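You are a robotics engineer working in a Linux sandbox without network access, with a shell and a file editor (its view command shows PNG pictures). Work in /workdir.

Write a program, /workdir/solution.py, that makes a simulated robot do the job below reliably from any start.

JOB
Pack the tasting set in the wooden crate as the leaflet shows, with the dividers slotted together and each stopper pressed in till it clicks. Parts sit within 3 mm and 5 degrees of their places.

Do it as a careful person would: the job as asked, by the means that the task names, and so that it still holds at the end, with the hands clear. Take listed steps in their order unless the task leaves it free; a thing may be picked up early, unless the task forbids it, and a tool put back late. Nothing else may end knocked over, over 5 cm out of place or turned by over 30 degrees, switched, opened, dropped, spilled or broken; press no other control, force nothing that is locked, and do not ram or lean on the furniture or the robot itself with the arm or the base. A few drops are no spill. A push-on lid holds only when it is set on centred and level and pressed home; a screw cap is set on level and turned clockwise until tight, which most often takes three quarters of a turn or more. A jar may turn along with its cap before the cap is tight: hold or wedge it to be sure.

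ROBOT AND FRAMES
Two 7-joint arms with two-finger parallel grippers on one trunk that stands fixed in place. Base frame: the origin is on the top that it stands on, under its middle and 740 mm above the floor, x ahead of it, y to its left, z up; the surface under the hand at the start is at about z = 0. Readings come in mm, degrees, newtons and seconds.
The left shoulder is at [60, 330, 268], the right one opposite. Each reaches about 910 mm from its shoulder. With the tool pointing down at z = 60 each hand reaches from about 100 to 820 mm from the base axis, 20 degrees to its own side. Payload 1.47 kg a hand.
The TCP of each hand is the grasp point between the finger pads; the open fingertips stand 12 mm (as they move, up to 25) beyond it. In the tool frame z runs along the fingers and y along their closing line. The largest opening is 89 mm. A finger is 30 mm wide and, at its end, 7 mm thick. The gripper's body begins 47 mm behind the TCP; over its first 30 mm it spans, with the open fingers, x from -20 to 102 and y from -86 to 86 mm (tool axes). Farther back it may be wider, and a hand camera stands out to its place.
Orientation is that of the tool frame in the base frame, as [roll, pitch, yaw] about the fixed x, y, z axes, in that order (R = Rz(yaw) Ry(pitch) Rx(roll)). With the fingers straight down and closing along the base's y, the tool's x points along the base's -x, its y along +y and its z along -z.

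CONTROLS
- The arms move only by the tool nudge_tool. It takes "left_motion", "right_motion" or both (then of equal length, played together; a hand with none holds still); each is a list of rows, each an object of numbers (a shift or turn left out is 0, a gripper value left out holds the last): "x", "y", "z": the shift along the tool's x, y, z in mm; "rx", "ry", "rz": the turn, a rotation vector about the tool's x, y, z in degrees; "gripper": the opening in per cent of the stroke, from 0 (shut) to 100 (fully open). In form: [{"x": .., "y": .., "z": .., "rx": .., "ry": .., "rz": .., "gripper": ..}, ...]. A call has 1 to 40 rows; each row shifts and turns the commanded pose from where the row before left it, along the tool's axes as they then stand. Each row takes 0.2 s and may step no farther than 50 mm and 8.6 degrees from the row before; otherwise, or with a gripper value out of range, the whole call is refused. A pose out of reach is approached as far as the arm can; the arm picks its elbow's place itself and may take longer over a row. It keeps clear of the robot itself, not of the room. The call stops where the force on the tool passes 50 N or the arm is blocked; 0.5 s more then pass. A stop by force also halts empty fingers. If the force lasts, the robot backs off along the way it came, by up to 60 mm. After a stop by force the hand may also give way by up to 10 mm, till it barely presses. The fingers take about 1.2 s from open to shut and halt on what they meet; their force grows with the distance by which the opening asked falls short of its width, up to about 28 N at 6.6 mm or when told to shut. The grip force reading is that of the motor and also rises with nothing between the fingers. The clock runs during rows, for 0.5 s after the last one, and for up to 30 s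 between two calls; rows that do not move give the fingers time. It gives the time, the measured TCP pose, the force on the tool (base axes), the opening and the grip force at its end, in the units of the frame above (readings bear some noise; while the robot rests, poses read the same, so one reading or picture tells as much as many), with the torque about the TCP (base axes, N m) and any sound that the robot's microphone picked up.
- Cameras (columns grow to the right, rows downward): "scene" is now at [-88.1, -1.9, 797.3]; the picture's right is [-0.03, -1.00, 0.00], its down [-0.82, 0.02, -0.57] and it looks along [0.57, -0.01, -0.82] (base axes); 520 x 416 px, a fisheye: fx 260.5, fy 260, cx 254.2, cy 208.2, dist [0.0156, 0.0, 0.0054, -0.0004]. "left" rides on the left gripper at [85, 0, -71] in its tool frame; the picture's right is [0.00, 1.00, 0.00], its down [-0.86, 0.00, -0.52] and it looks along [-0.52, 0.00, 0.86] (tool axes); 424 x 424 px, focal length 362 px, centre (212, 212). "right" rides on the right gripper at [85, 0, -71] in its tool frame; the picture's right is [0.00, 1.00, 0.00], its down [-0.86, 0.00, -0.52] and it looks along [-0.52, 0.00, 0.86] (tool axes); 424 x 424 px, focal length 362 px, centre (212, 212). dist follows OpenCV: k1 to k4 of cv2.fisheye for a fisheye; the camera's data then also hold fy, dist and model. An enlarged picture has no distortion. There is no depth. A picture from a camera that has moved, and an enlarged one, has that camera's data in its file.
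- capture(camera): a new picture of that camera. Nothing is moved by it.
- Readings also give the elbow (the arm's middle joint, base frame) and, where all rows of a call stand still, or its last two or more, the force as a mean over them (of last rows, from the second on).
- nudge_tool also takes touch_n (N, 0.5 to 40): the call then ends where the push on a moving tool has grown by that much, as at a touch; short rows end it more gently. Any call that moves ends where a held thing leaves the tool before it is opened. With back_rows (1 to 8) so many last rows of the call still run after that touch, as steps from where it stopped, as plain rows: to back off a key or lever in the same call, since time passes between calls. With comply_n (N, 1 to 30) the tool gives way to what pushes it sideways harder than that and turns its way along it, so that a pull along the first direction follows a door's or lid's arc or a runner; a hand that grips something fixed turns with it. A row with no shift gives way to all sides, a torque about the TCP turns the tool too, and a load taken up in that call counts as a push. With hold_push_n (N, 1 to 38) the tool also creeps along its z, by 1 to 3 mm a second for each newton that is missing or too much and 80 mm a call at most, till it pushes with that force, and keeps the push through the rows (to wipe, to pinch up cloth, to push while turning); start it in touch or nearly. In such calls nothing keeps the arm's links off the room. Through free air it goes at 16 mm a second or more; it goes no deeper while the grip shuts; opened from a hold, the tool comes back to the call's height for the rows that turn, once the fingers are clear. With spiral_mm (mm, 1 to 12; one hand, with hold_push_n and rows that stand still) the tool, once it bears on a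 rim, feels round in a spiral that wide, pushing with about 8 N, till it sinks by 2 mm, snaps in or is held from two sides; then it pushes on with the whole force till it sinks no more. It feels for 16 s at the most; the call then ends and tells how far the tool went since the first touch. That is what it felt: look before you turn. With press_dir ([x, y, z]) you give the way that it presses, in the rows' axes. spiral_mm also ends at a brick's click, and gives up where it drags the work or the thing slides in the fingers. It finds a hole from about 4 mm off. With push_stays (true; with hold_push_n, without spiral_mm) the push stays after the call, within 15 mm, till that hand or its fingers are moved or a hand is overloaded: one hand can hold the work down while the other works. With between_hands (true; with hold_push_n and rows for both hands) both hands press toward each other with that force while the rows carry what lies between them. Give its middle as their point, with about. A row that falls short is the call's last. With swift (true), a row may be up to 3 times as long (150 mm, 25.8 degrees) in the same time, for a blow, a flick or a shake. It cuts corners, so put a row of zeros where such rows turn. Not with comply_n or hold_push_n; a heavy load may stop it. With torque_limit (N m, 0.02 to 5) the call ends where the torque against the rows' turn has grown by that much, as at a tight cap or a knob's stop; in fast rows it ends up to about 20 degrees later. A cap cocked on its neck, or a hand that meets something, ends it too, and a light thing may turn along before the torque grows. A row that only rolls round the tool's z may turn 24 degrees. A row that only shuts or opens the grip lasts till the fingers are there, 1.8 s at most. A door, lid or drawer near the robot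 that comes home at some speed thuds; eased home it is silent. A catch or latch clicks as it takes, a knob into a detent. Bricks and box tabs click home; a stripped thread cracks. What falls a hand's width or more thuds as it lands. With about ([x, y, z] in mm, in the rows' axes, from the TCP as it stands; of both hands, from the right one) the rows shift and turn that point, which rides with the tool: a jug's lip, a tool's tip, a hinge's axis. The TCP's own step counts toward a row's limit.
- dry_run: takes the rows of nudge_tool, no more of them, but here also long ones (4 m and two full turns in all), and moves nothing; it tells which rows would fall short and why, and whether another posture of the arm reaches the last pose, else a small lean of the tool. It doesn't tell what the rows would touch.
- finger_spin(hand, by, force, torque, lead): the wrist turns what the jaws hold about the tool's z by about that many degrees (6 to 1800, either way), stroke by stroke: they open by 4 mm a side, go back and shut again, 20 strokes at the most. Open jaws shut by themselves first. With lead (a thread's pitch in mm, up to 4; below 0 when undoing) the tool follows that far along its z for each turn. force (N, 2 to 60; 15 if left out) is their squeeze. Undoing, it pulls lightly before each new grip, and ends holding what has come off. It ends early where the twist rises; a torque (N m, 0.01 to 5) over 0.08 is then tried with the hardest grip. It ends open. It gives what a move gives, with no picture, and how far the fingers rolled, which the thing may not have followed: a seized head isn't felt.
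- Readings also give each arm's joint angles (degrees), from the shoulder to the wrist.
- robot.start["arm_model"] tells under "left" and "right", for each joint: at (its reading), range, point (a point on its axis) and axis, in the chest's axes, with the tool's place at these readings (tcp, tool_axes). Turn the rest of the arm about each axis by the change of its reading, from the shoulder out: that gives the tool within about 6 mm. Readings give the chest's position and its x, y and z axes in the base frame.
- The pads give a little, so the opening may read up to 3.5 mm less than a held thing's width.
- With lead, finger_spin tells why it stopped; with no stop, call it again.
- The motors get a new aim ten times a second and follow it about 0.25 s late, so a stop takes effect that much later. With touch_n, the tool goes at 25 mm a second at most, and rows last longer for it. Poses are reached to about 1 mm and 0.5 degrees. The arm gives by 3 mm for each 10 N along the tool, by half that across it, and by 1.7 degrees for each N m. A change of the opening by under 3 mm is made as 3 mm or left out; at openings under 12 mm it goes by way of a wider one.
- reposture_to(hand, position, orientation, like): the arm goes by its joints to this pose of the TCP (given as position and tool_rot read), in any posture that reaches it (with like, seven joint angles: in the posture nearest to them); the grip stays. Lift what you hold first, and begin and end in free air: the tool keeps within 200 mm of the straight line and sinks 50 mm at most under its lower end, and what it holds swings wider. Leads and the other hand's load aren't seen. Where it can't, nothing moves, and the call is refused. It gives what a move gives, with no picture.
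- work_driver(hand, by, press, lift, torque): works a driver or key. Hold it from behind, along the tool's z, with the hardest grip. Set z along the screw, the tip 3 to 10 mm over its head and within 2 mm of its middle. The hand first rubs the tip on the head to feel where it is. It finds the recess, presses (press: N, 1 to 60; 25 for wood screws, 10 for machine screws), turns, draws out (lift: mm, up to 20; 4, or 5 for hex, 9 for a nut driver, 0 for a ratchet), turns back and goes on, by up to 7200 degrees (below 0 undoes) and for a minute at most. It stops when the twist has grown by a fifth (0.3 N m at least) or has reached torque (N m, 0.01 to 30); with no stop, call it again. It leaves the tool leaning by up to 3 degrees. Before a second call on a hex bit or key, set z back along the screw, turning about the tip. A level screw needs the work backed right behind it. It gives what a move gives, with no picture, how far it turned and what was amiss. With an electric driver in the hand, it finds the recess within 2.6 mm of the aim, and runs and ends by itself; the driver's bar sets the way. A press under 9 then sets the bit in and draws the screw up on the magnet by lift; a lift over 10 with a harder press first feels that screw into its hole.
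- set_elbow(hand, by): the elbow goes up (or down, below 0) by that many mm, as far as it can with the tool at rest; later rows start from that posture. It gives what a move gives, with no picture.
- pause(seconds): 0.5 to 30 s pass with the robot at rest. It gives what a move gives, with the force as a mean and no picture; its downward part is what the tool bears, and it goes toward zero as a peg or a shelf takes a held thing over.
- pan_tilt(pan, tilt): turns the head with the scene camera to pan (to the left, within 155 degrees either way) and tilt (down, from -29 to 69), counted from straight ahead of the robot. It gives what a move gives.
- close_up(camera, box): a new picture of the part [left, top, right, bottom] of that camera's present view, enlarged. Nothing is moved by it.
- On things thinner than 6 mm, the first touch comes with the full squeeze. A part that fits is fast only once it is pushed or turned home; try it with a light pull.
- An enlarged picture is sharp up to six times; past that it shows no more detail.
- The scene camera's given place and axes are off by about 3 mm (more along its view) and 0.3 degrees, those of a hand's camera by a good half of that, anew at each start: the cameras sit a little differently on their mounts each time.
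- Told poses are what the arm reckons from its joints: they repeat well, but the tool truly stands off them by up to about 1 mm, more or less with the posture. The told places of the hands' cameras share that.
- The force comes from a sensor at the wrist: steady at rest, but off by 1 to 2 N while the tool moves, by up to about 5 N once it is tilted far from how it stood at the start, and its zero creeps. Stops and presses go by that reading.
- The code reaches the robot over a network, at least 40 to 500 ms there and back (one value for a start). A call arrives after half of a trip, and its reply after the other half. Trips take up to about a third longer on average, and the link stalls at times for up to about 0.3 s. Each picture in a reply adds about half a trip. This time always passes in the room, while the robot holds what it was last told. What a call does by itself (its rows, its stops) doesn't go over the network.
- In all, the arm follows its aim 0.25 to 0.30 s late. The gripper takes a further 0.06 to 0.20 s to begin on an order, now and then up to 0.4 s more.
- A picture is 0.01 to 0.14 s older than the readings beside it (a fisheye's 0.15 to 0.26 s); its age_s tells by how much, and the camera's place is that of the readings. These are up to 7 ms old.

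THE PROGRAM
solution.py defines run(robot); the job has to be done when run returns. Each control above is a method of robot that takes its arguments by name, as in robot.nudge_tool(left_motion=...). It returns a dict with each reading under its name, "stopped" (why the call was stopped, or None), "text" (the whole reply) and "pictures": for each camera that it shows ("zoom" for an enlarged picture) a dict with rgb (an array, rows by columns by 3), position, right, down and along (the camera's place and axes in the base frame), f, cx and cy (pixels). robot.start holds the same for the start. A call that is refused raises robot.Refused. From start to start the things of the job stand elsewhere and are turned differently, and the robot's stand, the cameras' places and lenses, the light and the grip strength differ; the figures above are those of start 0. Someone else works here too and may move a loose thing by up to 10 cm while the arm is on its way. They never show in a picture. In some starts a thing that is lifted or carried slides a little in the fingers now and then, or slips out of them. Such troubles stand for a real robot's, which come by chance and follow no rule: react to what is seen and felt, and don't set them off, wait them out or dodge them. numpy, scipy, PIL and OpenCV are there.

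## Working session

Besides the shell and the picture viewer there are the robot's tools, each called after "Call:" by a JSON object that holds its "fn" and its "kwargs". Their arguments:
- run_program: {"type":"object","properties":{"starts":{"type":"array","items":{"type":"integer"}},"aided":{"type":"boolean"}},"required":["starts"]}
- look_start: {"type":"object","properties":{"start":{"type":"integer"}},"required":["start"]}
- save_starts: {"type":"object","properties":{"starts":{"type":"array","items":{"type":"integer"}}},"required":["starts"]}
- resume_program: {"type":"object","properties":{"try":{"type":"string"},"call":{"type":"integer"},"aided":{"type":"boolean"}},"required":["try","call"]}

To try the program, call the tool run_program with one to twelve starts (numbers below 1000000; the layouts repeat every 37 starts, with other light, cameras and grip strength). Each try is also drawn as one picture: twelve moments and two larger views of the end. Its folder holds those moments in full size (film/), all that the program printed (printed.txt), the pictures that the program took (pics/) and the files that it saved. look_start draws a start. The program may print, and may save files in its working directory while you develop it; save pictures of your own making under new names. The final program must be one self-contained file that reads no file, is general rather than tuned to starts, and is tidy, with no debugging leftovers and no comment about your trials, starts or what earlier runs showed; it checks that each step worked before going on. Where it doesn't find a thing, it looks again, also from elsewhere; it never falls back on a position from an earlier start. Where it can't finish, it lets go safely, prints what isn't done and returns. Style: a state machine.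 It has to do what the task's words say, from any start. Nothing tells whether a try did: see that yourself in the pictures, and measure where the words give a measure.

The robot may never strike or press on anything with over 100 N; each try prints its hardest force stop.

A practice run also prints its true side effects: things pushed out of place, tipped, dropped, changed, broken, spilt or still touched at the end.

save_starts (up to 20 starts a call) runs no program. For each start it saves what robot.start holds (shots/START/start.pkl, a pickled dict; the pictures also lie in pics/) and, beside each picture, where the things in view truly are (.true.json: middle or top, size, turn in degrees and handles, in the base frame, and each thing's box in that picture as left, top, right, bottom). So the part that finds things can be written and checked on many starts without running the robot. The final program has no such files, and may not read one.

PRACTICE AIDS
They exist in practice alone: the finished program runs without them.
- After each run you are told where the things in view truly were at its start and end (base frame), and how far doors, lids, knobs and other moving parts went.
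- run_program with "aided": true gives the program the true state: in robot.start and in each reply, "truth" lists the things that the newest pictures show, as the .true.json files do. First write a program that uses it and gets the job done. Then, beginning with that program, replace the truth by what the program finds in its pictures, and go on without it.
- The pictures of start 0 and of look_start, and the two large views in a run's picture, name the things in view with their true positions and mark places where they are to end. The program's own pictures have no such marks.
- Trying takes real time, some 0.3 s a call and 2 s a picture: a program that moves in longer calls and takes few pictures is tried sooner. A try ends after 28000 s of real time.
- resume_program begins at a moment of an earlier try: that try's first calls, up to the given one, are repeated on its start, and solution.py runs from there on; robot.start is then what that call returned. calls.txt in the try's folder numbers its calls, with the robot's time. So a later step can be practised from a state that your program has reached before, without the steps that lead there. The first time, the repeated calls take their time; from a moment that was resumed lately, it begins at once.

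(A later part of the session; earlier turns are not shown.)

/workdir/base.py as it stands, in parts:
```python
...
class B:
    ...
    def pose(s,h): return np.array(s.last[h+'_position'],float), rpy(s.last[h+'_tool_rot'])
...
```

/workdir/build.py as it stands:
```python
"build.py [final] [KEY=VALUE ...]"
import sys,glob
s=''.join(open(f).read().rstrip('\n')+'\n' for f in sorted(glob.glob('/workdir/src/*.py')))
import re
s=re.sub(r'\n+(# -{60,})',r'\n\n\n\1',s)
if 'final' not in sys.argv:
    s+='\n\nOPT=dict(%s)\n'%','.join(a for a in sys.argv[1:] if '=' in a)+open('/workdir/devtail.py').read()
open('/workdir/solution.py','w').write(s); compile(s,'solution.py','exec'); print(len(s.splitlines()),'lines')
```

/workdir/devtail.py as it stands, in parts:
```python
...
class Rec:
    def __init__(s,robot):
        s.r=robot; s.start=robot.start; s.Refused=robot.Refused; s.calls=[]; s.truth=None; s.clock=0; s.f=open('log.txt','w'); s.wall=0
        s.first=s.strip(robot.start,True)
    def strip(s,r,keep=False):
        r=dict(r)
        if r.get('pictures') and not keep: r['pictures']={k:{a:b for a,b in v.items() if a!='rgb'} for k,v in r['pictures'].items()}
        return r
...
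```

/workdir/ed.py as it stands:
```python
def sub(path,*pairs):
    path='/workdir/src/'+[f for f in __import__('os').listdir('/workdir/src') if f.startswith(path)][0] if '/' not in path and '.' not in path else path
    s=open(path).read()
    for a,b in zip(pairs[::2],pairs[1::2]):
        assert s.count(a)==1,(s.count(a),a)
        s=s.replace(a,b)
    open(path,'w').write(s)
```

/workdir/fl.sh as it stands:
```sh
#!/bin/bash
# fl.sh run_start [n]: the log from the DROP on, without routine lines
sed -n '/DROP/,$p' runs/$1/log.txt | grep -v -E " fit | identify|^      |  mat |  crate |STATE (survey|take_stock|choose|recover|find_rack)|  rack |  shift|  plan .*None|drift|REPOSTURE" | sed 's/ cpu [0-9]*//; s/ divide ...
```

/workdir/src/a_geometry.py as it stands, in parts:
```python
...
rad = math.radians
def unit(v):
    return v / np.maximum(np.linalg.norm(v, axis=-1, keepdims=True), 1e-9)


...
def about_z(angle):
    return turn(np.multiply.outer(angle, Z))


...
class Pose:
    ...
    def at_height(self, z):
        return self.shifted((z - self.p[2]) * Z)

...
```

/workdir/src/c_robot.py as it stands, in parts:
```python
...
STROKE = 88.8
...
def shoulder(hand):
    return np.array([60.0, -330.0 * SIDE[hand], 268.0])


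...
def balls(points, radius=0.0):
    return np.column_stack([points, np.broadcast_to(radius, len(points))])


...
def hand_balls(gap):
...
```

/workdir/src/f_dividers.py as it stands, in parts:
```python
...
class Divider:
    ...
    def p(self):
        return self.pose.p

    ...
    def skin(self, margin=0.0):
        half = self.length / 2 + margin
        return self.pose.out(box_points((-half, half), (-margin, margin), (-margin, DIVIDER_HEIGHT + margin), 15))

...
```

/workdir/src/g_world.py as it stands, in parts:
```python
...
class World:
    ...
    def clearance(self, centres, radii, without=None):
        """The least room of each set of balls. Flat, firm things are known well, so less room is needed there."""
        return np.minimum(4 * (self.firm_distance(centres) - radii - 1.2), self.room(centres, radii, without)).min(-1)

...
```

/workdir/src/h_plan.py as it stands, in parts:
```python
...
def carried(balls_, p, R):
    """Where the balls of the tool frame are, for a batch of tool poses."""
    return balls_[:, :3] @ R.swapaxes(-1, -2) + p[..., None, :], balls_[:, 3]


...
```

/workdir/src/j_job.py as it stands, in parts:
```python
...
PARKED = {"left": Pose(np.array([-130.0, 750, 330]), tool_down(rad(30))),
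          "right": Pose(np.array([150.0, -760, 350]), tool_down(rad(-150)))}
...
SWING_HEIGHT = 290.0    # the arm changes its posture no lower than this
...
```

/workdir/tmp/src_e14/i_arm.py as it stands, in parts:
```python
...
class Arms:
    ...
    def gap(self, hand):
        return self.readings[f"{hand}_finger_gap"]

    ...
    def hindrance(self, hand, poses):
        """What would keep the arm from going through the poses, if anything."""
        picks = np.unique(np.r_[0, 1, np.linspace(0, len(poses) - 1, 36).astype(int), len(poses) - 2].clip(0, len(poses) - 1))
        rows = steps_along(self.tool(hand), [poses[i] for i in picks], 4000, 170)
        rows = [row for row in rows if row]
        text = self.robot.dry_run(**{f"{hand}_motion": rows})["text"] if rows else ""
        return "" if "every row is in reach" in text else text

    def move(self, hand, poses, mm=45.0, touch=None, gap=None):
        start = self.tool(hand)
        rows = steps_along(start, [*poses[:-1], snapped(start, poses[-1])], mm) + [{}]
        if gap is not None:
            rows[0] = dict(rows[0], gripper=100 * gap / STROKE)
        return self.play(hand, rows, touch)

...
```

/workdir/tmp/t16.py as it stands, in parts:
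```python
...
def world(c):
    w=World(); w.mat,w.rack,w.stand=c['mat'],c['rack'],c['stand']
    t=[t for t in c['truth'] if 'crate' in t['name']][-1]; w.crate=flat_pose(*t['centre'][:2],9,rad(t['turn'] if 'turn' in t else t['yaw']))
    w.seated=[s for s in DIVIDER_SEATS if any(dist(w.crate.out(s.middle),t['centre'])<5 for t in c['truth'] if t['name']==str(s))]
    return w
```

Call:
{"fn": "run_program", "kwargs": {"starts": [0,2,13,4,19,18,20,22], "aided": true}}

```text
start 0: the program ran to its end; ended at 601 s after 339 calls; force stops 0; side effects: none; picture: runs/030_start0/film.png
truly, at the start (base frame, mm): wooden crate middle [315.0, 130.0, 35.0], turned -90.0 degrees; long divider middle [355.0, 398.0, 32.0], turned -90.0 degrees; long divider middle [395.0, 398.0, 32.0], turned -90.0 degrees; short divider middle [235.0, 390.0, 32.0], turned -90.0 degrees; short divider middle [275.0, 390.0, 32.0], turned -90.0 degrees; short divider middle [315.0, 390.0, 32.0], turned -90.0 degrees; blue bottle middle [309.0, -264.0, 57.0], turned 121.0 degrees; blue shot glass middle [180.0, -100.0, 39.0], turned -58.0 degrees; blue shot glass middle [272.0, -108.0, 39.0], turned -18.0 degrees; blue shot glass middle [363.0, -172.0, 39.0], turned -92.0 degrees; green bottle middle [383.0, -264.0, 57.0], turned -152.0 degrees; green shot glass middle [77.0, -59.0, 30.0], turned 83.0 degrees; green shot glass middle [314.0, -35.0, 39.0], turned 107.0 degrees; green shot glass middle [394.0, -106.0, 39.0], turned 90.0 degrees; orange bottle middle [232.0, -249.0, 57.0], turned -92.0 degrees; orange shot glass middle [394.0, -42.0, 39.0], turned 90.0 degrees
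truly, at the end (base frame, mm): wooden crate middle [315.0, 130.0, 35.0], turned -90.0 degrees; long divider middle [344.0, 130.0, 38.0], turned -90.0 degrees; long divider middle [287.0, 130.0, 38.0], turned -90.0 degrees; short divider middle [316.0, 187.0, 38.0], turned -180.0 degrees; short divider middle [275.0, 390.0, 32.0], turned -90.0 degrees; short divider middle [315.0, 390.0, 32.0], turned -90.0 degrees; blue bottle middle [309.0, -264.0, 57.0], turned 121.0 degrees; blue shot glass middle [180.0, -100.0, 39.0], turned -58.0 degrees; blue shot glass middle [272.0, -108.0, 39.0], turned -18.0 degrees; blue shot glass middle [363.0, -172.0, 39.0], turned -92.0 degrees; green bottle middle [383.0, -264.0, 57.0], turned -152.0 degrees; green shot glass middle [77.0, -59.0, 30.0], turned 83.0 degrees; green shot glass middle [314.0, -35.0, 39.0], turned 107.0 degrees; green shot glass middle [394.0, -106.0, 39.0], turned 90.0 degrees; orange bottle middle [232.0, -249.0, 57.0], turned -92.0 degrees; orange shot glass middle [394.0, -42.0, 39.0], turned 90.0 degrees
Trouble in state carry: dropped
Not done: short divider not seated, short divider not seated, orange bottle not packed, green bottle not packed, blue bottle not packed, orange glass not packed, orange glass not packed, orange glass not packed, green glass not packed, green glass not packed, green glass not packed, blue glass not packed, blue glass not packed, blue glass not packed, stopper of the orange bottle not clicked in, stopper of the green bottle not clicked in, stopper of the blue bottle not clicked in
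calls 339 clock 601.3 cpu 36

start 2: the program ran to its end; ended at 716 s after 415 calls; force stops 0; side effects: none; picture: runs/030_start2/film.png
truly, at the start (base frame, mm): wooden crate middle [315.0, 30.0, 35.0], turned -90.0 degrees; long divider middle [355.0, 298.0, 32.0], turned -90.0 degrees; long divider middle [395.0, 298.0, 32.0], turned -90.0 degrees; short divider middle [235.0, 290.0, 32.0], turned -90.0 degrees; short divider middle [275.0, 290.0, 32.0], turned -90.0 degrees; short divider middle [315.0, 290.0, 32.0], turned -90.0 degrees; blue bottle middle [291.0, -308.0, 57.0], turned -136.0 degrees; blue shot glass middle [220.0, -142.0, 39.0], turned 90.0 degrees; blue shot glass middle [504.0, -336.0, 20.0], turned -116.0 degrees; blue shot glass middle [394.0, -270.0, 39.0], turned 90.0 degrees; green bottle middle [394.0, -334.0, 57.0], turned 90.0 degrees; green shot glass middle [163.0, -207.0, 39.0], turned 4.0 degrees; green shot glass middle [283.0, -136.0, 39.0], turned 23.0 degrees; green shot glass middle [394.0, -206.0, 39.0], turned 90.0 degrees; orange bottle middle [189.0, -345.0, 57.0], turned -116.0 degrees; orange shot glass middle [394.0, -142.0, 39.0], turned 90.0 degrees
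truly, at the end (base frame, mm): wooden crate middle [315.0, 30.0, 35.0], turned -90.0 degrees; long divider middle [344.0, 31.0, 38.0], turned -90.0 degrees; long divider middle [286.0, 31.0, 38.0], turned -90.0 degrees; short divider middle [315.0, 88.0, 38.0], turned -180.0 degrees; short divider middle [275.0, 290.0, 32.0], turned -90.0 degrees; short divider middle [315.0, 290.0, 32.0], turned -90.0 degrees; blue bottle middle [291.0, -308.0, 57.0], turned -136.0 degrees; blue shot glass middle [220.0, -142.0, 39.0], turned 90.0 degrees; blue shot glass middle [504.0, -336.0, 20.0], turned -116.0 degrees; blue shot glass middle [394.0, -270.0, 39.0], turned 90.0 degrees; green bottle middle [394.0, -334.0, 57.0], turned 90.0 degrees; green shot glass middle [163.0, -207.0, 39.0], turned 4.0 degrees; green shot glass middle [283.0, -136.0, 39.0], turned 23.0 degrees; green shot glass middle [394.0, -206.0, 39.0], turned 90.0 degrees; orange bottle middle [189.0, -345.0, 57.0], turned -116.0 degrees; orange shot glass middle [394.0, -142.0, 39.0], turned 90.0 degrees
Trouble in state carry: dropped
Not done: short divider not seated, short divider not seated, orange bottle not packed, green bottle not packed, blue bottle not packed, orange glass not packed, orange glass not packed, orange glass not packed, green glass not packed, green glass not packed, green glass not packed, blue glass not packed, blue glass not packed, blue glass not packed, stopper of the orange bottle not clicked in, stopper of the green bottle not clicked in, stopper of the blue bottle not clicked in
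calls 415 clock 716.4 cpu 49

start 13: the program ran to its end; ended at 375 s after 221 calls; force stops 0; side effects: none; picture: runs/030_start13/film.png
truly, at the start (base frame, mm): wooden crate middle [315.0, 80.0, 35.0], turned -90.0 degrees; long divider middle [355.0, 348.0, 32.0], turned -90.0 degrees; long divider middle [395.0, 348.0, 32.0], turned -90.0 degrees; short divider middle [235.0, 340.0, 32.0], turned -90.0 degrees; short divider middle [275.0, 340.0, 32.0], turned -90.0 degrees; short divider middle [315.0, 340.0, 32.0], turned -90.0 degrees; blue bottle middle [307.0, -284.0, 57.0], turned 90.0 degrees; blue shot glass middle [220.0, -92.0, 39.0], turned 90.0 degrees; blue shot glass middle [307.0, -156.0, 39.0], turned 90.0 degrees; blue shot glass middle [394.0, -220.0, 39.0], turned 90.0 degrees; green bottle middle [440.0, -317.0, 57.0], turned 155.0 degrees; green shot glass middle [93.0, -218.0, 30.0], turned 170.0 degrees; green shot glass middle [307.0, -92.0, 39.0], turned 90.0 degrees; green shot glass middle [509.0, -209.0, 20.0], turned -100.0 degrees; orange bottle middle [201.0, -380.0, 22.0], turned 2.0 degrees; orange shot glass middle [381.0, -122.0, 39.0], turned -36.0 degrees
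truly, at the end (base frame, mm): wooden crate middle [315.0, 80.0, 35.0], turned -90.0 degrees; long divider middle [344.0, 80.0, 38.0], turned -90.0 degrees; long divider middle [287.0, 81.0, 38.0], turned -90.0 degrees; short divider middle [196.0, 340.0, 11.0], turned -90.0 degrees; short divider middle [275.0, 340.0, 32.0], turned -90.0 degrees; short divider middle [315.0, 340.0, 32.0], turned -90.0 degrees; blue bottle middle [307.0, -284.0, 57.0], turned 90.0 degrees; blue shot glass middle [220.0, -92.0, 39.0], turned 90.0 degrees; blue shot glass middle [307.0, -156.0, 39.0], turned 90.0 degrees; blue shot glass middle [394.0, -220.0, 39.0], turned 90.0 degrees; green bottle middle [440.0, -317.0, 57.0], turned 155.0 degrees; green shot glass middle [93.0, -218.0, 30.0], turned 170.0 degrees; green shot glass middle [307.0, -92.0, 39.0], turned 90.0 degrees; green shot glass middle [509.0, -209.0, 20.0], turned -100.0 degrees; orange bottle middle [201.0, -380.0, 22.0], turned 2.0 degrees; orange shot glass middle [381.0, -122.0, 39.0], turned -35.0 degrees
Trouble in state carry: dropped
Trouble in state survey: no way leads there
Trouble in state survey: no way leads there
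Trouble in state survey: no way leads there
Trouble in state survey: no way leads there
The hand could not be cleared: no way leads there
Not done: short divider not seated, short divider not seated, short divider not seated, orange bottle not packed, green bottle not packed, blue bottle not packed, orange glass not packed, orange glass not packed, orange glass not packed, green glass not packed, green glass not packed, green glass not packed, blue glass not packed, blue glass not packed, blue glass not packed, stopper of the orange bottle not clicked in, stopper of the green bottle not clicked in, stopper of the blue bottle not clicked in
calls 221 clock 374.8 cpu 31

start 4: the program ran to its end; ended at 546 s after 293 calls; force stops 0; side effects: none; picture: runs/030_start4/film.png
truly, at the start (base frame, mm): wooden crate middle [365.0, -20.0, 35.0], turned -90.0 degrees; long divider middle [405.0, 248.0, 32.0], turned -90.0 degrees; long divider middle [445.0, 248.0, 32.0], turned -90.0 degrees; short divider middle [285.0, 240.0, 32.0], turned -90.0 degrees; short divider middle [325.0, 240.0, 32.0], turned -90.0 degrees; short divider middle [365.0, 240.0, 32.0], turned -90.0 degrees; blue bottle middle [368.0, -408.0, 57.0], turned -53.0 degrees; blue shot glass middle [208.0, -333.0, 39.0], turned -87.0 degrees; blue shot glass middle [357.0, -256.0, 39.0], turned 90.0 degrees; blue shot glass middle [444.0, -320.0, 39.0], turned 90.0 degrees; green bottle middle [484.0, -378.0, 57.0], turned 175.0 degrees; green shot glass middle [259.0, -215.0, 39.0], turned -72.0 degrees; green shot glass middle [333.0, -186.0, 39.0], turned 112.0 degrees; green shot glass middle [444.0, -256.0, 39.0], turned 90.0 degrees; orange shot glass middle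 [444.0, -192.0, 39.0], turned 90.0 degrees; orange shot glass middle [155.0, -221.0, 30.0], turned 46.0 degrees
truly, at the end (base frame, mm): wooden crate middle [365.0, -20.0, 35.0], turned -90.0 degrees; long divider middle [405.0, 248.0, 32.0], turned -90.0 degrees; long divider middle [337.0, -19.0, 38.0], turned -90.0 degrees; short divider middle [285.0, 240.0, 32.0], turned -90.0 degrees; short divider middle [325.0, 240.0, 32.0], turned -90.0 degrees; short divider middle [365.0, 240.0, 32.0], turned -90.0 degrees; blue bottle middle [368.0, -408.0, 57.0], turned -53.0 degrees; blue shot glass middle [208.0, -333.0, 39.0], turned -87.0 degrees; blue shot glass middle [357.0, -256.0, 39.0], turned 90.0 degrees; blue shot glass middle [444.0, -320.0, 39.0], turned 90.0 degrees; green bottle middle [484.0, -378.0, 57.0], turned 175.0 degrees; green shot glass middle [259.0, -215.0, 39.0], turned -72.0 degrees; green shot glass middle [333.0, -186.0, 39.0], turned 112.0 degrees; green shot glass middle [444.0, -256.0, 39.0], turned 90.0 degrees; orange shot glass middle [444.0, -192.0, 39.0], turned 90.0 degrees; orange shot glass middle [155.0, -221.0, 30.0], turned 46.0 degrees
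Trouble in state carry: dropped
Not done: long divider not seated, short divider not seated, short divider not seated, short divider not seated, orange bottle not packed, green bottle not packed, blue bottle not packed, orange glass not packed, orange glass not packed, orange glass not packed, green glass not packed, green glass not packed, green glass not packed, blue glass not packed, blue glass not packed, blue glass not packed, stopper of the orange bottle not clicked in, stopper of the green bottle not clicked in, stopper of the blue bottle not clicked in
calls 293 clock 545.5 cpu 46

start 19: the program ran to its end; ended at 845 s after 410 calls; force stops 0; side effects: none; picture: runs/030_start19/film.png
truly, at the start (base frame, mm): wooden crate middle [365.0, 30.0, 35.0], turned -90.0 degrees; long divider middle [405.0, 298.0, 32.0], turned -90.0 degrees; long divider middle [445.0, 298.0, 32.0], turned -90.0 degrees; short divider middle [285.0, 290.0, 32.0], turned -90.0 degrees; short divider middle [325.0, 290.0, 32.0], turned -90.0 degrees; short divider middle [365.0, 290.0, 32.0], turned -90.0 degrees; blue bottle middle [357.0, -334.0, 57.0], turned 90.0 degrees; blue shot glass middle [121.0, -190.0, 30.0], turned 136.0 degrees; blue shot glass middle [334.0, -263.0, 39.0], turned 97.0 degrees; blue shot glass middle [474.0, -299.0, 39.0], turned 164.0 degrees; green bottle middle [497.0, -426.0, 22.0], turned 3.0 degrees; green shot glass middle [173.0, -214.0, 20.0], turned 74.0 degrees; green shot glass middle [357.0, -142.0, 39.0], turned 90.0 degrees; green shot glass middle [503.0, -229.0, 39.0], turned -89.0 degrees; orange bottle middle [272.0, -426.0, 22.0], turned 177.0 degrees; orange shot glass middle [444.0, -142.0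, 39.0], turned 90.0 degrees
truly, at the end (base frame, mm): wooden crate middle [365.0, 30.0, 35.0], turned -90.0 degrees; long divider middle [394.0, 31.0, 38.0], turned -90.0 degrees; long divider middle [337.0, 31.0, 38.0], turned -90.0 degrees; short divider middle [365.0, 88.0, 38.0], turned -180.0 degrees; short divider middle [365.0, 31.0, 38.0], turned -180.0 degrees; short divider middle [365.0, 290.0, 32.0], turned -90.0 degrees; blue bottle middle [357.0, -334.0, 57.0], turned 90.0 degrees; blue shot glass middle [121.0, -190.0, 30.0], turned 136.0 degrees; blue shot glass middle [334.0, -263.0, 39.0], turned 97.0 degrees; blue shot glass middle [474.0, -299.0, 39.0], turned 164.0 degrees; green bottle middle [497.0, -426.0, 22.0], turned 3.0 degrees; green shot glass middle [173.0, -213.0, 20.0], turned 74.0 degrees; green shot glass middle [357.0, -142.0, 39.0], turned 90.0 degrees; green shot glass middle [503.0, -229.0, 39.0], turned -89.0 degrees; orange bottle middle [272.0, -426.0, 22.0], turned 177.0 degrees; orange shot glass middle [444.0, -142.0, 39.0], turned 90.0 degrees
Trouble in state carry: dropped
Not done: short divider not seated, orange bottle not packed, green bottle not packed, blue bottle not packed, orange glass not packed, orange glass not packed, orange glass not packed, green glass not packed, green glass not packed, green glass not packed, blue glass not packed, blue glass not packed, blue glass not packed, stopper of the orange bottle not clicked in, stopper of the green bottle not clicked in, stopper of the blue bottle not clicked in
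calls 410 clock 844.8 cpu 47

start 18: the program ran to its end; ended at 418 s after 245 calls; force stops 0; side effects: none; picture: runs/030_start18/film.png
truly, at the start (base frame, mm): wooden crate middle [365.0, 30.0, 35.0], turned -90.0 degrees; long divider middle [405.0, 298.0, 32.0], turned -90.0 degrees; long divider middle [445.0, 298.0, 32.0], turned -90.0 degrees; short divider middle [285.0, 290.0, 32.0], turned -90.0 degrees; short divider middle [325.0, 290.0, 32.0], turned -90.0 degrees; short divider middle [365.0, 290.0, 32.0], turned -90.0 degrees; blue bottle middle [326.0, -432.0, 29.0], turned -13.0 degrees; blue shot glass middle [262.0, -183.0, 39.0], turned 128.0 degrees; blue shot glass middle [502.0, -244.0, 39.0], turned 84.0 degrees; blue shot glass middle [556.0, -342.0, 20.0], turned 72.0 degrees; green bottle middle [465.0, -444.0, 22.0], turned -179.0 degrees; green shot glass middle [245.0, -283.0, 39.0], turned -4.0 degrees; green shot glass middle [357.0, -142.0, 39.0], turned 90.0 degrees; green shot glass middle [444.0, -206.0, 39.0], turned 90.0 degrees; orange bottle middle [186.0, -436.0, 22.0], turned 164.0 degrees; orange shot glass middle [444.0, -142.0, 39.0], turned 90.0 degrees
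truly, at the end (base frame, mm): wooden crate middle [365.0, 30.0, 35.0], turned -90.0 degrees; long divider middle [393.0, 31.0, 38.0], turned -90.0 degrees; long divider middle [337.0, 30.0, 38.0], turned -90.0 degrees; short divider middle [380.0, 76.0, 62.0], turned 180.0 degrees; short divider middle [325.0, 290.0, 32.0], turned -90.0 degrees; short divider middle [365.0, 290.0, 32.0], turned -90.0 degrees; blue bottle middle [326.0, -432.0, 29.0], turned -13.0 degrees; blue shot glass middle [262.0, -183.0, 39.0], turned 128.0 degrees; blue shot glass middle [502.0, -244.0, 39.0], turned 84.0 degrees; blue shot glass middle [556.0, -342.0, 20.0], turned 72.0 degrees; green bottle middle [465.0, -444.0, 22.0], turned -179.0 degrees; green shot glass middle [245.0, -283.0, 39.0], turned -4.0 degrees; green shot glass middle [357.0, -142.0, 39.0], turned 90.0 degrees; green shot glass middle [444.0, -206.0, 39.0], turned 90.0 degrees; orange shot glass middle [444.0, -142.0, 39.0], turned 90.0 degrees; orange shot glass middle [149.0, -264.0, 30.0], turned 119.0 degrees
Trouble in state carry: dropped
Trouble in state survey: no way leads there
Trouble in state survey: no way leads there
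Trouble in state survey: no way leads there
Trouble in state survey: no way leads there
The hand could not be cleared: no way leads there
Not done: short divider not seated, short divider not seated, short divider not seated, orange bottle not packed, green bottle not packed, blue bottle not packed, orange glass not packed, orange glass not packed, orange glass not packed, green glass not packed, green glass not packed, green glass not packed, blue glass not packed, blue glass not packed, blue glass not packed, stopper of the orange bottle not clicked in, stopper of the green bottle not clicked in, stopper of the blue bottle not clicked in
calls 245 clock 416.5 cpu 30

start 20: the program ran to its end; ended at 939 s after 446 calls; force stops 0; side effects: none; picture: runs/030_start20/film.png
truly, at the start (base frame, mm): wooden crate middle [365.0, 130.0, 35.0], turned -90.0 degrees; long divider middle [405.0, 398.0, 32.0], turned -90.0 degrees; long divider middle [445.0, 398.0, 32.0], turned -90.0 degrees; short divider middle [285.0, 390.0, 32.0], turned -90.0 degrees; short divider middle [325.0, 390.0, 32.0], turned -90.0 degrees; short divider middle [365.0, 390.0, 32.0], turned -90.0 degrees; blue bottle middle [404.0, -269.0, 57.0], turned -106.0 degrees; blue shot glass middle [249.0, -169.0, 39.0], turned 179.0 degrees; blue shot glass middle [357.0, -106.0, 39.0], turned 90.0 degrees; blue shot glass middle [444.0, -170.0, 39.0], turned 90.0 degrees; green bottle middle [481.0, -238.0, 57.0], turned -117.0 degrees; green shot glass middle [157.0, -68.0, 30.0], turned -56.0 degrees; green shot glass middle [357.0, -42.0, 39.0], turned 90.0 degrees; green shot glass middle [484.0, -111.0, 39.0], turned 170.0 degrees; orange bottle middle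 [143.0, -221.0, 22.0], turned -100.0 degrees; orange shot glass middle [421.0, -45.0, 39.0], turned -151.0 degrees
truly, at the end (base frame, mm): wooden crate middle [364.0, 130.0, 35.0], turned -90.0 degrees; long divider middle [392.0, 131.0, 38.0], turned -90.0 degrees; long divider middle [335.0, 131.0, 38.0], turned -90.0 degrees; short divider middle [363.0, 187.0, 38.0], turned -180.0 degrees; short divider middle [325.0, 390.0, 32.0], turned -90.0 degrees; short divider middle [365.0, 390.0, 32.0], turned -90.0 degrees; blue bottle middle [404.0, -269.0, 57.0], turned -106.0 degrees; blue shot glass middle [249.0, -169.0, 39.0], turned 179.0 degrees; blue shot glass middle [357.0, -106.0, 39.0], turned 90.0 degrees; blue shot glass middle [444.0, -170.0, 39.0], turned 90.0 degrees; green bottle middle [481.0, -238.0, 57.0], turned -117.0 degrees; green shot glass middle [157.0, -68.0, 30.0], turned -56.0 degrees; green shot glass middle [357.0, -42.0, 39.0], turned 90.0 degrees; green shot glass middle [484.0, -111.0, 39.0], turned 170.0 degrees; orange bottle middle [143.0, -221.0, 22.0], turned -100.0 degrees; orange shot glass middle [421.0, -45.0, 39.0], turned -151.0 degrees
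Trouble in state carry: dropped
Not done: short divider not seated, short divider not seated, orange bottle not packed, green bottle not packed, blue bottle not packed, orange glass not packed, orange glass not packed, orange glass not packed, green glass not packed, green glass not packed, green glass not packed, blue glass not packed, blue glass not packed, blue glass not packed, stopper of the orange bottle not clicked in, stopper of the green bottle not clicked in, stopper of the blue bottle not clicked in
calls 446 clock 939.2 cpu 54

start 22: the program ran to its end; ended at 813 s after 457 calls; force stops 0; side effects: none; picture: runs/030_start22/film.png
truly, at the start (base frame, mm): wooden crate middle [365.0, -70.0, 35.0], turned -90.0 degrees; long divider middle [405.0, 198.0, 32.0], turned -90.0 degrees; long divider middle [445.0, 198.0, 32.0], turned -90.0 degrees; short divider middle [285.0, 190.0, 32.0], turned -90.0 degrees; short divider middle [325.0, 190.0, 32.0], turned -90.0 degrees; short divider middle [365.0, 190.0, 32.0], turned -90.0 degrees; blue bottle middle [346.0, -458.0, 57.0], turned 30.0 degrees; blue shot glass middle [554.0, -400.0, 19.0], turned 76.0 degrees; blue shot glass middle [444.0, -370.0, 39.0], turned 90.0 degrees; green bottle middle [497.0, -461.0, 57.0], turned 123.0 degrees; green shot glass middle [357.0, -242.0, 39.0], turned 90.0 degrees; green shot glass middle [444.0, -306.0, 39.0], turned 90.0 degrees; orange shot glass middle [444.0, -242.0, 39.0], turned 90.0 degrees; orange shot glass middle [211.0, -259.0, 39.0], turned 10.0 degrees; orange shot glass middle [357.0, -370.0, 39.0], turned 90.0 degrees; cork stopper middle [227.0, -15.0, 24.0], turned 90.0 degrees
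truly, at the end (base frame, mm): wooden crate middle [363.0, -70.0, 35.0], turned -90.0 degrees; long divider middle [391.0, -70.0, 38.0], turned -90.0 degrees; long divider middle [334.0, -70.0, 38.0], turned -90.0 degrees; short divider middle [281.0, 190.0, 32.0], turned -90.0 degrees; short divider middle [322.0, 190.0, 32.0], turned -90.0 degrees; short divider middle [362.0, 190.0, 32.0], turned -90.0 degrees; blue bottle middle [346.0, -458.0, 57.0], turned 30.0 degrees; blue shot glass middle [554.0, -400.0, 19.0], turned 76.0 degrees; blue shot glass middle [444.0, -369.0, 39.0], turned 90.0 degrees; green bottle middle [497.0, -460.0, 57.0], turned 123.0 degrees; green shot glass middle [356.0, -242.0, 39.0], turned 90.0 degrees; green shot glass middle [443.0, -305.0, 39.0], turned 90.0 degrees; orange shot glass middle [443.0, -241.0, 39.0], turned 90.0 degrees; orange shot glass middle [210.0, -260.0, 39.0], turned 11.0 degrees; orange shot glass middle [357.0, -370.0, 39.0], turned 90.0 degrees; cork stopper middle [225.0, -15.0, 24.0], turned 90.0 degrees
Trouble in state carry: dropped
Trouble in state take: the fingers didn't get hold of the long divider
Not done: short divider not seated, short divider not seated, short divider not seated, orange bottle not packed, green bottle not packed, blue bottle not packed, orange glass not packed, orange glass not packed, orange glass not packed, green glass not packed, green glass not packed, green glass not packed, blue glass not packed, blue glass not packed, blue glass not packed, stopper of the orange bottle not clicked in, stopper of the green bottle not clicked in, stopper of the blue bottle not clicked in
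calls 457 clock 812.7 cpu 67
```

```bash
cd /workdir; for s in 13 18; do sed -n '/DROP/,$p' runs/030_start$s/log.txt | grep -v STATE | cut -c1-260 | head -9; done; ./fl.sh 030_start22 30 170; ./fl.sh 030_start20 20 170; grep -h "lower\|drift\|DRY\|NO " runs/030_start20/log.txt | tail -8 | cut -c1-150
```

```text
213/359 DROP 3 ('rack', -20, 20, -15)
217/367   gap 0.0
218/368   NO ROUTE [215.4 339.5  88.5] [359.5 348.  290. ]
218/368   NO ROUTE [215.4 339.5  88.5] [359.5 348.  290. ]
218/368   NO WAY [359.5 348.  290. ]
218/368   NO ROUTE [215.4 339.5  88.5] [419.4 351.6 340. ]
218/368   NO ROUTE [215.4 339.5  88.5] [419.4 351.6 340. ]
218/368   NO WAY [419.4 351.6 340. ]
218/368   NO ROUTE [215.4 339.5  88.5] [309.6 345.  290. ]
222/398 DROP 3 ('mid', 1.0, 15, 15, 120)
226/409   gap 0.0
228/410   DRY left hand would fall short: row 4, 5, 6 (row 4: joint 1, 6 at its end (1 is at the shoulder); short by 40.0 mm and 11.0 degrees; another posture of the arm reaches the last pose)
229/410   DRY left hand would fall short: row 1 (row 1: joint 1, 6 at its end (1 is at the shoulder); short by 85.0 mm and 0.0 degrees; another posture of the arm reaches the last pose)
230/410   DRY left hand would fall short: row 4, 5, 6 (row 4: joint 1, 6 at its end (1 is at the shoulder); short by 40.0 mm and 11.0 degrees; another posture of the arm reaches the last pose)
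230/410   NO WAY [-130.  750.  330.]
230/410 TROUBLE survey no way leads there
232/412   DRY left hand would fall short: row 4, 5, 6 (row 4: joint 1, 6 at its end (1 is at the shoulder); short by 40.0 mm and 11.0 degrees; another posture of the arm reaches the last pose)
233/412   DRY left hand would fall short: row 1 (row 1: joint 1, 6 at its end (1 is at the shoulder); short by 85.0 mm and 0.0 degrees; another posture of the arm reaches the last pose)
186/328 DROP 2 ('rack', -10, 25, -15)
190/336 gap 0.0
247/428 NO ROUTE [ 75.7 -479.1 210. ] [ 150. -760. 350.]
247/428 NO ROUTE [ 75.7 -479.1 210. ] [ 150. -760. 350.]
275/485 STATE find_fallen
290/510 fallen long mid [393.7 198.1 38. ] tilt 36 along [-0.0, 1.0, 0.0] 001.1 true [394.0, 198.0, 39.0] tilt 34 q0.53
305/541 fallen long mid [441.5 -59.5 59.8] tilt 98 along [-0.0, -1.0, -0.0] 108.2 true [336.0, -70.0, 38.0] tilt 0 q0.30
305/541 rescue left w41 c11/6/4 tool [400.4 307.6 51.6] z [-0.45, -0.0, -0.89] way [0. 0. 1.]
305/541 STATE take
312/556 refit long mid [393.6 197.1 38. ] tilt 36 along [-0.0, 1.0, 0.0] 001.4 true [394.0, 198.0, 39.0] tilt 34 by [-0.1 -1. 0. ] 0deg q0.52
314/562 felt 5.5
315/564 gap 4.4
316/566 TROUBLE take the fingers didn't get hold of the long
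373/659 NO ROUTE [ 75.1 -479.2 209.6] [294.3 -73.5 189.5]
373/659 NO ROUTE [ 75.1 -479.2 209.6] [294.3 -73.5 189.5]
408/726 plan long [400.6 199.4 9. ] yaw -89.7 left b0 w3 c0/4/4 lean 0/0 way [0. 0. 1.] to long [390.6 -69.1 63. ] yaw -89.7
408/726 STATE take
416/736 div long [400.6 199.4 9. ] yaw -89.5 q [0.29, 0.52] err [-0.4 0.4 -0.5] tilt 0
418/742 gap 2.8
422/746 STATE carry
429/753 STATE seat_divider
432/761 lower 42.2 xy [-0. -0.3] F [0.3, -0.5, 0.0]
436/769 sink 0.3
439/774 STATE tamp_divider
444/781 gap 0.0
448/789 lower 0.0 xy [ 1.2 -0.4] F [0.1, -0.2, 1.0]
207/422 DROP 3 ('rack', -38, 6, -25)
211/432 gap 0.0
334/690 STATE find_fallen
352/721 fallen short mid [239.8 389.3 11.9] tilt 91 along [-0.01, -1.0, -0.01] 001.0 true [240.0, 389.0, 11.0] tilt 90 q0.92
352/721 rescue left w45 c18/5/5 tool [240.1 466.1 37.6] z [0.01, 0.01, -1.0] way [0. 0. 1.]
352/721 STATE take
364/754 refit short mid [239.2 388.9 11.9] tilt 91 along [-0.01, -1.0, -0.01] 001.2 true [240.0, 389.0, 11.0] tilt 90 by [-0.6 -0.4 0. ] 0deg q0.93
367/763 felt 5.6
368/765 gap 45.2
373/771 STATE hand_over
385/796 refit short mid [341. -1.9 260.5] tilt 49 along [0.94, 0.34, 0.02] 003.3 true [340.0, 0.0, 258.0] tilt 45 by [ 0.9 -2. 0.3] 4deg q0.37
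391/813 gap 3.5
395/820 STATE withdraw
400/833 STATE withdraw
410/860 STATE carry
418/880 HELD short [360.8 185.6 132.9] yaw 0.4 changed 0.7 err [-0.2 0.6 2.4] tilt 1 gap 2.8
419/880 STATE seat_divider
424/896 lower 3.7 xy [0.7 0.7] F [-0.9, -0.2, 2.7]
428/903 STATE tamp_divider
433/911 gap 0.0
135/293   lower 41.8 xy [-0.2  0.4] F [0.8, 0.2, 0.1]
150/323   lower 0.1 xy [ 0.5 -0.2] F [0.0, 0.1, 1.1]
177/368   lower 0.0 xy [0.6 0.4] F [0.2, 0.4, 0.3]
188/389   lower 0.1 xy [0.6 0.2] F [0.0, 0.1, 1.0]
381/796   drift right [-75.  -5.  44. -18.   5.  39. -10.] [ 39. -17. -11. 135.  48.  63. -15.]
424/896   lower 3.7 xy [0.7 0.7] F [-0.9, -0.2, 2.7]
438/921   lower 0.2 xy [0.3 1.4] F [-0.5, -0.7, 1.7]
```

```bash
cd /workdir && cat > tmp/e26.py <<'E'
from ed import sub
sub('j','''        self.travel(PARKED[self.hand], q, None if self.grasp else STROKE, floor)
''','''        way = PARKED[self.hand], q, None if self.grasp else STROKE, floor
        if not self.try_travel(*way):
            self.work_free()
            self.travel(*way)
''','''    def travel(self, pose''','''    def work_free(self):
        """Leave a pose from which no route leads on: as far up as it goes, if need be aslant and with the tool turned."""
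        hand, tool = self.hand, self.arms.tool(self.hand)
        outward, load = unit((tool.p - shoulder(hand)) * [1, 1, 0]), self.load()
        for rise, aside, twist in product((140, 70, 20), (0, 90, -90, 180), (0, 30, -30)):
            goal = Pose(tool.p + rise * Z + 70 * about_z(rad(aside)) @ outward, about_z(rad(twist)) @ tool.R).at_height(
                min(tool.p[2] + rise, 1.4 * SWING_HEIGHT))
            room = [self.world.clearance(*carried(load, pose.p, pose.R)) for pose in map(tool.towards, [goal] * 8, np.linspace(0, 1, 8))]
            if min(room) > min(room[0], 8) - 1 and not self.arms.hindrance(hand, [goal]):
                self.arms.move(hand, [goal], 18.0)
                return

    def travel(self, pose''',
'''        load = hand_balls(max(arms.gap(hand), gap or 0))
        if self.grasp:
            load = np.vstack([load, balls(self.grasp.thing.skin()[::2], 1.0)])
''','''        load = self.load(gap or 0)
''',
'''    def try_travel(self''','''    def load(self, gap=0.0):
        """The balls of the hand at work, at least that far open, and of what it holds."""
        held = [balls(self.grasp.thing.skin()[::2], 1.0)] if self.grasp else []
        return np.vstack([hand_balls(max(self.arms.gap(self.hand), gap)), *held])

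    def try_travel(self''')
sub('j','''            goal = Pose(tool.p + rise * Z + 70 * about_z(rad(aside)) @ outward, about_z(rad(twist)) @ tool.R).at_height(
                min(tool.p[2] + rise, 1.4 * SWING_HEIGHT))
''','''            shift = min(rise, SWING_HEIGHT + 50 - tool.p[2]) * Z + 70 * about_z(rad(aside)) @ outward
            goal = Pose(tool.p + shift, about_z(rad(twist)) @ tool.R)
''')
E
python3 tmp/e26.py; python3 build.py most=2 stop='"survey"'
```

```text
2782 lines
```

Call:
{"fn": "resume_program", "kwargs": {"try": "030_start13", "call": 217}}

```text
start 13: the program crashed; ended at 364 s after 0 calls; force stops 0; side effects: none; picture: runs/031_start13/film.png
truly, at the start (base frame, mm): wooden crate middle [315.0, 80.0, 35.0], turned -90.0 degrees; long divider middle [355.0, 348.0, 32.0], turned -90.0 degrees; long divider middle [395.0, 348.0, 32.0], turned -90.0 degrees; short divider middle [235.0, 340.0, 32.0], turned -90.0 degrees; short divider middle [275.0, 340.0, 32.0], turned -90.0 degrees; short divider middle [315.0, 340.0, 32.0], turned -90.0 degrees; blue bottle middle [307.0, -284.0, 57.0], turned 90.0 degrees; blue shot glass middle [220.0, -92.0, 39.0], turned 90.0 degrees; blue shot glass middle [307.0, -156.0, 39.0], turned 90.0 degrees; blue shot glass middle [394.0, -220.0, 39.0], turned 90.0 degrees; green bottle middle [440.0, -317.0, 57.0], turned 155.0 degrees; green shot glass middle [93.0, -218.0, 30.0], turned 170.0 degrees; green shot glass middle [307.0, -92.0, 39.0], turned 90.0 degrees; green shot glass middle [509.0, -209.0, 20.0], turned -100.0 degrees; orange bottle middle [201.0, -380.0, 22.0], turned 2.0 degrees; orange shot glass middle [381.0, -122.0, 39.0], turned -36.0 degrees
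truly, at the end (base frame, mm): wooden crate middle [315.0, 80.0, 35.0], turned -90.0 degrees; long divider middle [344.0, 80.0, 38.0], turned -90.0 degrees; long divider middle [287.0, 81.0, 38.0], turned -90.0 degrees; short divider middle [198.0, 340.0, 11.0], turned -90.0 degrees; short divider middle [275.0, 340.0, 32.0], turned -90.0 degrees; short divider middle [315.0, 340.0, 32.0], turned -90.0 degrees; blue bottle middle [307.0, -284.0, 57.0], turned 90.0 degrees; blue shot glass middle [220.0, -92.0, 39.0], turned 90.0 degrees; blue shot glass middle [307.0, -156.0, 39.0], turned 90.0 degrees; blue shot glass middle [394.0, -220.0, 39.0], turned 90.0 degrees; green bottle middle [440.0, -317.0, 57.0], turned 155.0 degrees; green shot glass middle [93.0, -218.0, 30.0], turned 170.0 degrees; green shot glass middle [307.0, -92.0, 39.0], turned 90.0 degrees; green shot glass middle [509.0, -209.0, 20.0], turned -100.0 degrees; orange bottle middle [201.0, -380.0, 22.0], turned 2.0 degrees; orange shot glass middle [381.0, -122.0, 39.0], turned -35.0 degrees
Traceback (most recent call last):
  File "solution.py", line 2777, in run
    rec=Rec(robot); job=Job(rec); instrument(rec,job)
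                        ~~~^^^^^
  File "solution.py", line 1844, in __init__
    self.eyes, self.planner = Eyes(robot, self.arms), Planner(self.world, self.arms)
                              ~~~~^^^^^^^^^^^^^^^^^^
  File "solution.py", line 1766, in __init__
    self.mounts = {hand: arms.tool(hand).inverse() @ View(self.plain[hand]).pose for hand in SIDE}
                                                          ~~~~~~~~~~^^^^^^
KeyError: 'left'
```

Call:
{"fn": "resume_program", "kwargs": {"try": "030_start18", "call": 226}}

```text
start 18: the program crashed; ended at 409 s after 0 calls; force stops 0; side effects: none; picture: runs/032_start18/film.png
truly, at the start (base frame, mm): wooden crate middle [365.0, 30.0, 35.0], turned -90.0 degrees; long divider middle [405.0, 298.0, 32.0], turned -90.0 degrees; long divider middle [445.0, 298.0, 32.0], turned -90.0 degrees; short divider middle [285.0, 290.0, 32.0], turned -90.0 degrees; short divider middle [325.0, 290.0, 32.0], turned -90.0 degrees; short divider middle [365.0, 290.0, 32.0], turned -90.0 degrees; blue bottle middle [326.0, -432.0, 29.0], turned -13.0 degrees; blue shot glass middle [262.0, -183.0, 39.0], turned 128.0 degrees; blue shot glass middle [502.0, -244.0, 39.0], turned 84.0 degrees; blue shot glass middle [556.0, -342.0, 20.0], turned 72.0 degrees; green bottle middle [465.0, -444.0, 22.0], turned -179.0 degrees; green shot glass middle [245.0, -283.0, 39.0], turned -4.0 degrees; green shot glass middle [357.0, -142.0, 39.0], turned 90.0 degrees; green shot glass middle [444.0, -206.0, 39.0], turned 90.0 degrees; orange bottle middle [186.0, -436.0, 22.0], turned 164.0 degrees; orange shot glass middle [444.0, -142.0, 39.0], turned 90.0 degrees
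truly, at the end (base frame, mm): wooden crate middle [365.0, 30.0, 35.0], turned -90.0 degrees; long divider middle [393.0, 31.0, 38.0], turned -90.0 degrees; long divider middle [337.0, 30.0, 38.0], turned -90.0 degrees; short divider middle [380.0, 75.0, 62.0], turned 180.0 degrees; short divider middle [325.0, 290.0, 32.0], turned -90.0 degrees; short divider middle [365.0, 290.0, 32.0], turned -90.0 degrees; blue bottle middle [326.0, -432.0, 29.0], turned -13.0 degrees; blue shot glass middle [262.0, -183.0, 39.0], turned 128.0 degrees; blue shot glass middle [502.0, -244.0, 39.0], turned 84.0 degrees; blue shot glass middle [556.0, -342.0, 20.0], turned 72.0 degrees; green bottle middle [465.0, -444.0, 22.0], turned -179.0 degrees; green shot glass middle [245.0, -283.0, 39.0], turned -4.0 degrees; green shot glass middle [357.0, -142.0, 39.0], turned 90.0 degrees; green shot glass middle [444.0, -206.0, 39.0], turned 90.0 degrees; orange shot glass middle [444.0, -142.0, 39.0], turned 90.0 degrees; orange shot glass middle [149.0, -264.0, 30.0], turned 119.0 degrees
Traceback (most recent call last):
  File "solution.py", line 2777, in run
    rec=Rec(robot); job=Job(rec); instrument(rec,job)
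                        ~~~^^^^^
  File "solution.py", line 1844, in __init__
    self.eyes, self.planner = Eyes(robot, self.arms), Planner(self.world, self.arms)
                              ~~~~^^^^^^^^^^^^^^^^^^
  File "solution.py", line 1766, in __init__
    self.mounts = {hand: arms.tool(hand).inverse() @ View(self.plain[hand]).pose for hand in SIDE}
                                                          ~~~~~~~~~~^^^^^^
KeyError: 'left'
```

```bash
cd /workdir && python3 - <<'E'
from ed import sub
sub('/workdir/devtail.py',"""        s.first=s.strip(robot.start,True)""","""        if 'left' not in (s.start.get('pictures') or {}): s.start=dict(s.start,pictures={c:robot.capture(camera=c)['pictures'][c] for c in ('scene','left','right')})
        s.first=s.strip(s.start,True)""")
E
python3 build.py most=2 stop='"survey"'
```

```text
2783 lines
```

Call:
{"fn": "resume_program", "kwargs": {"try": "030_start13", "call": 217}}

```text
start 13: the program ran to its end; ended at 394 s after 19 calls; force stops 0; side effects: none; picture: runs/033_start13/film.png
truly, at the start (base frame, mm): wooden crate middle [315.0, 80.0, 35.0], turned -90.0 degrees; long divider middle [355.0, 348.0, 32.0], turned -90.0 degrees; long divider middle [395.0, 348.0, 32.0], turned -90.0 degrees; short divider middle [235.0, 340.0, 32.0], turned -90.0 degrees; short divider middle [275.0, 340.0, 32.0], turned -90.0 degrees; short divider middle [315.0, 340.0, 32.0], turned -90.0 degrees; blue bottle middle [307.0, -284.0, 57.0], turned 90.0 degrees; blue shot glass middle [220.0, -92.0, 39.0], turned 90.0 degrees; blue shot glass middle [307.0, -156.0, 39.0], turned 90.0 degrees; blue shot glass middle [394.0, -220.0, 39.0], turned 90.0 degrees; green bottle middle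 [440.0, -317.0, 57.0], turned 155.0 degrees; green shot glass middle [93.0, -218.0, 30.0], turned 170.0 degrees; green shot glass middle [307.0, -92.0, 39.0], turned 90.0 degrees; green shot glass middle [509.0, -209.0, 20.0], turned -100.0 degrees; orange bottle middle [201.0, -380.0, 22.0], turned 2.0 degrees; orange shot glass middle [381.0, -122.0, 39.0], turned -36.0 degrees
truly, at the end (base frame, mm): wooden crate middle [315.0, 80.0, 35.0], turned -90.0 degrees; long divider middle [344.0, 80.0, 38.0], turned -90.0 degrees; long divider middle [287.0, 81.0, 38.0], turned -90.0 degrees; short divider middle [198.0, 340.0, 11.0], turned -90.0 degrees; short divider middle [275.0, 340.0, 32.0], turned -90.0 degrees; short divider middle [315.0, 340.0, 32.0], turned -90.0 degrees; blue bottle middle [307.0, -284.0, 57.0], turned 90.0 degrees; blue shot glass middle [220.0, -92.0, 39.0], turned 90.0 degrees; blue shot glass middle [307.0, -156.0, 39.0], turned 90.0 degrees; blue shot glass middle [394.0, -220.0, 39.0], turned 90.0 degrees; green bottle middle [440.0, -317.0, 57.0], turned 155.0 degrees; green shot glass middle [93.0, -218.0, 30.0], turned 170.0 degrees; green shot glass middle [307.0, -92.0, 39.0], turned 90.0 degrees; green shot glass middle [509.0, -209.0, 20.0], turned -100.0 degrees; orange bottle middle [201.0, -380.0, 22.0], turned 2.0 degrees; orange shot glass middle [381.0, -122.0, 39.0], turned -35.0 degrees
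Not done: long divider not seated, long divider not seated, short divider not seated, short divider not seated, short divider not seated, orange bottle not packed, green bottle not packed, blue bottle not packed, orange glass not packed, orange glass not packed, orange glass not packed, green glass not packed, green glass not packed, green glass not packed, blue glass not packed, blue glass not packed, blue glass not packed, stopper of the orange bottle not clicked in, stopper of the green bottle not clicked in, stopper of the blue bottle not clicked in
calls 16 clock 394.2 cpu 2
```

Call:
{"fn": "resume_program", "kwargs": {"try": "030_start18", "call": 226}}

```text
start 18: the program ran to its end; ended at 440 s after 27 calls; force stops 0; side effects: none; picture: runs/034_start18/film.png
truly, at the start (base frame, mm): wooden crate middle [365.0, 30.0, 35.0], turned -90.0 degrees; long divider middle [405.0, 298.0, 32.0], turned -90.0 degrees; long divider middle [445.0, 298.0, 32.0], turned -90.0 degrees; short divider middle [285.0, 290.0, 32.0], turned -90.0 degrees; short divider middle [325.0, 290.0, 32.0], turned -90.0 degrees; short divider middle [365.0, 290.0, 32.0], turned -90.0 degrees; blue bottle middle [326.0, -432.0, 29.0], turned -13.0 degrees; blue shot glass middle [262.0, -183.0, 39.0], turned 128.0 degrees; blue shot glass middle [502.0, -244.0, 39.0], turned 84.0 degrees; blue shot glass middle [556.0, -342.0, 20.0], turned 72.0 degrees; green bottle middle [465.0, -444.0, 22.0], turned -179.0 degrees; green shot glass middle [245.0, -283.0, 39.0], turned -4.0 degrees; green shot glass middle [357.0, -142.0, 39.0], turned 90.0 degrees; green shot glass middle [444.0, -206.0, 39.0], turned 90.0 degrees; orange bottle middle [186.0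, -436.0, 22.0], turned 164.0 degrees; orange shot glass middle [444.0, -142.0, 39.0], turned 90.0 degrees
truly, at the end (base frame, mm): wooden crate middle [365.0, 30.0, 35.0], turned -90.0 degrees; long divider middle [393.0, 31.0, 38.0], turned -90.0 degrees; long divider middle [337.0, 30.0, 38.0], turned -90.0 degrees; short divider middle [380.0, 75.0, 62.0], turned 180.0 degrees; short divider middle [325.0, 290.0, 32.0], turned -90.0 degrees; short divider middle [365.0, 290.0, 32.0], turned -90.0 degrees; blue bottle middle [326.0, -432.0, 29.0], turned -13.0 degrees; blue shot glass middle [262.0, -183.0, 39.0], turned 128.0 degrees; blue shot glass middle [502.0, -244.0, 39.0], turned 84.0 degrees; blue shot glass middle [556.0, -342.0, 20.0], turned 72.0 degrees; green bottle middle [465.0, -444.0, 22.0], turned -179.0 degrees; green shot glass middle [245.0, -283.0, 39.0], turned -4.0 degrees; green shot glass middle [357.0, -142.0, 39.0], turned 90.0 degrees; green shot glass middle [444.0, -206.0, 39.0], turned 90.0 degrees; orange shot glass middle [444.0, -142.0, 39.0], turned 90.0 degrees; orange shot glass middle [149.0, -264.0, 30.0], turned 119.0 degrees
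Trouble in state begin: no way leads there
Not done: long divider not seated, long divider not seated, short divider not seated, short divider not seated, short divider not seated, orange bottle not packed, green bottle not packed, blue bottle not packed, orange glass not packed, orange glass not packed, orange glass not packed, green glass not packed, green glass not packed, green glass not packed, blue glass not packed, blue glass not packed, blue glass not packed, stopper of the orange bottle not clicked in, stopper of the green bottle not clicked in, stopper of the blue bottle not clicked in
calls 24 clock 440.2 cpu 2
```

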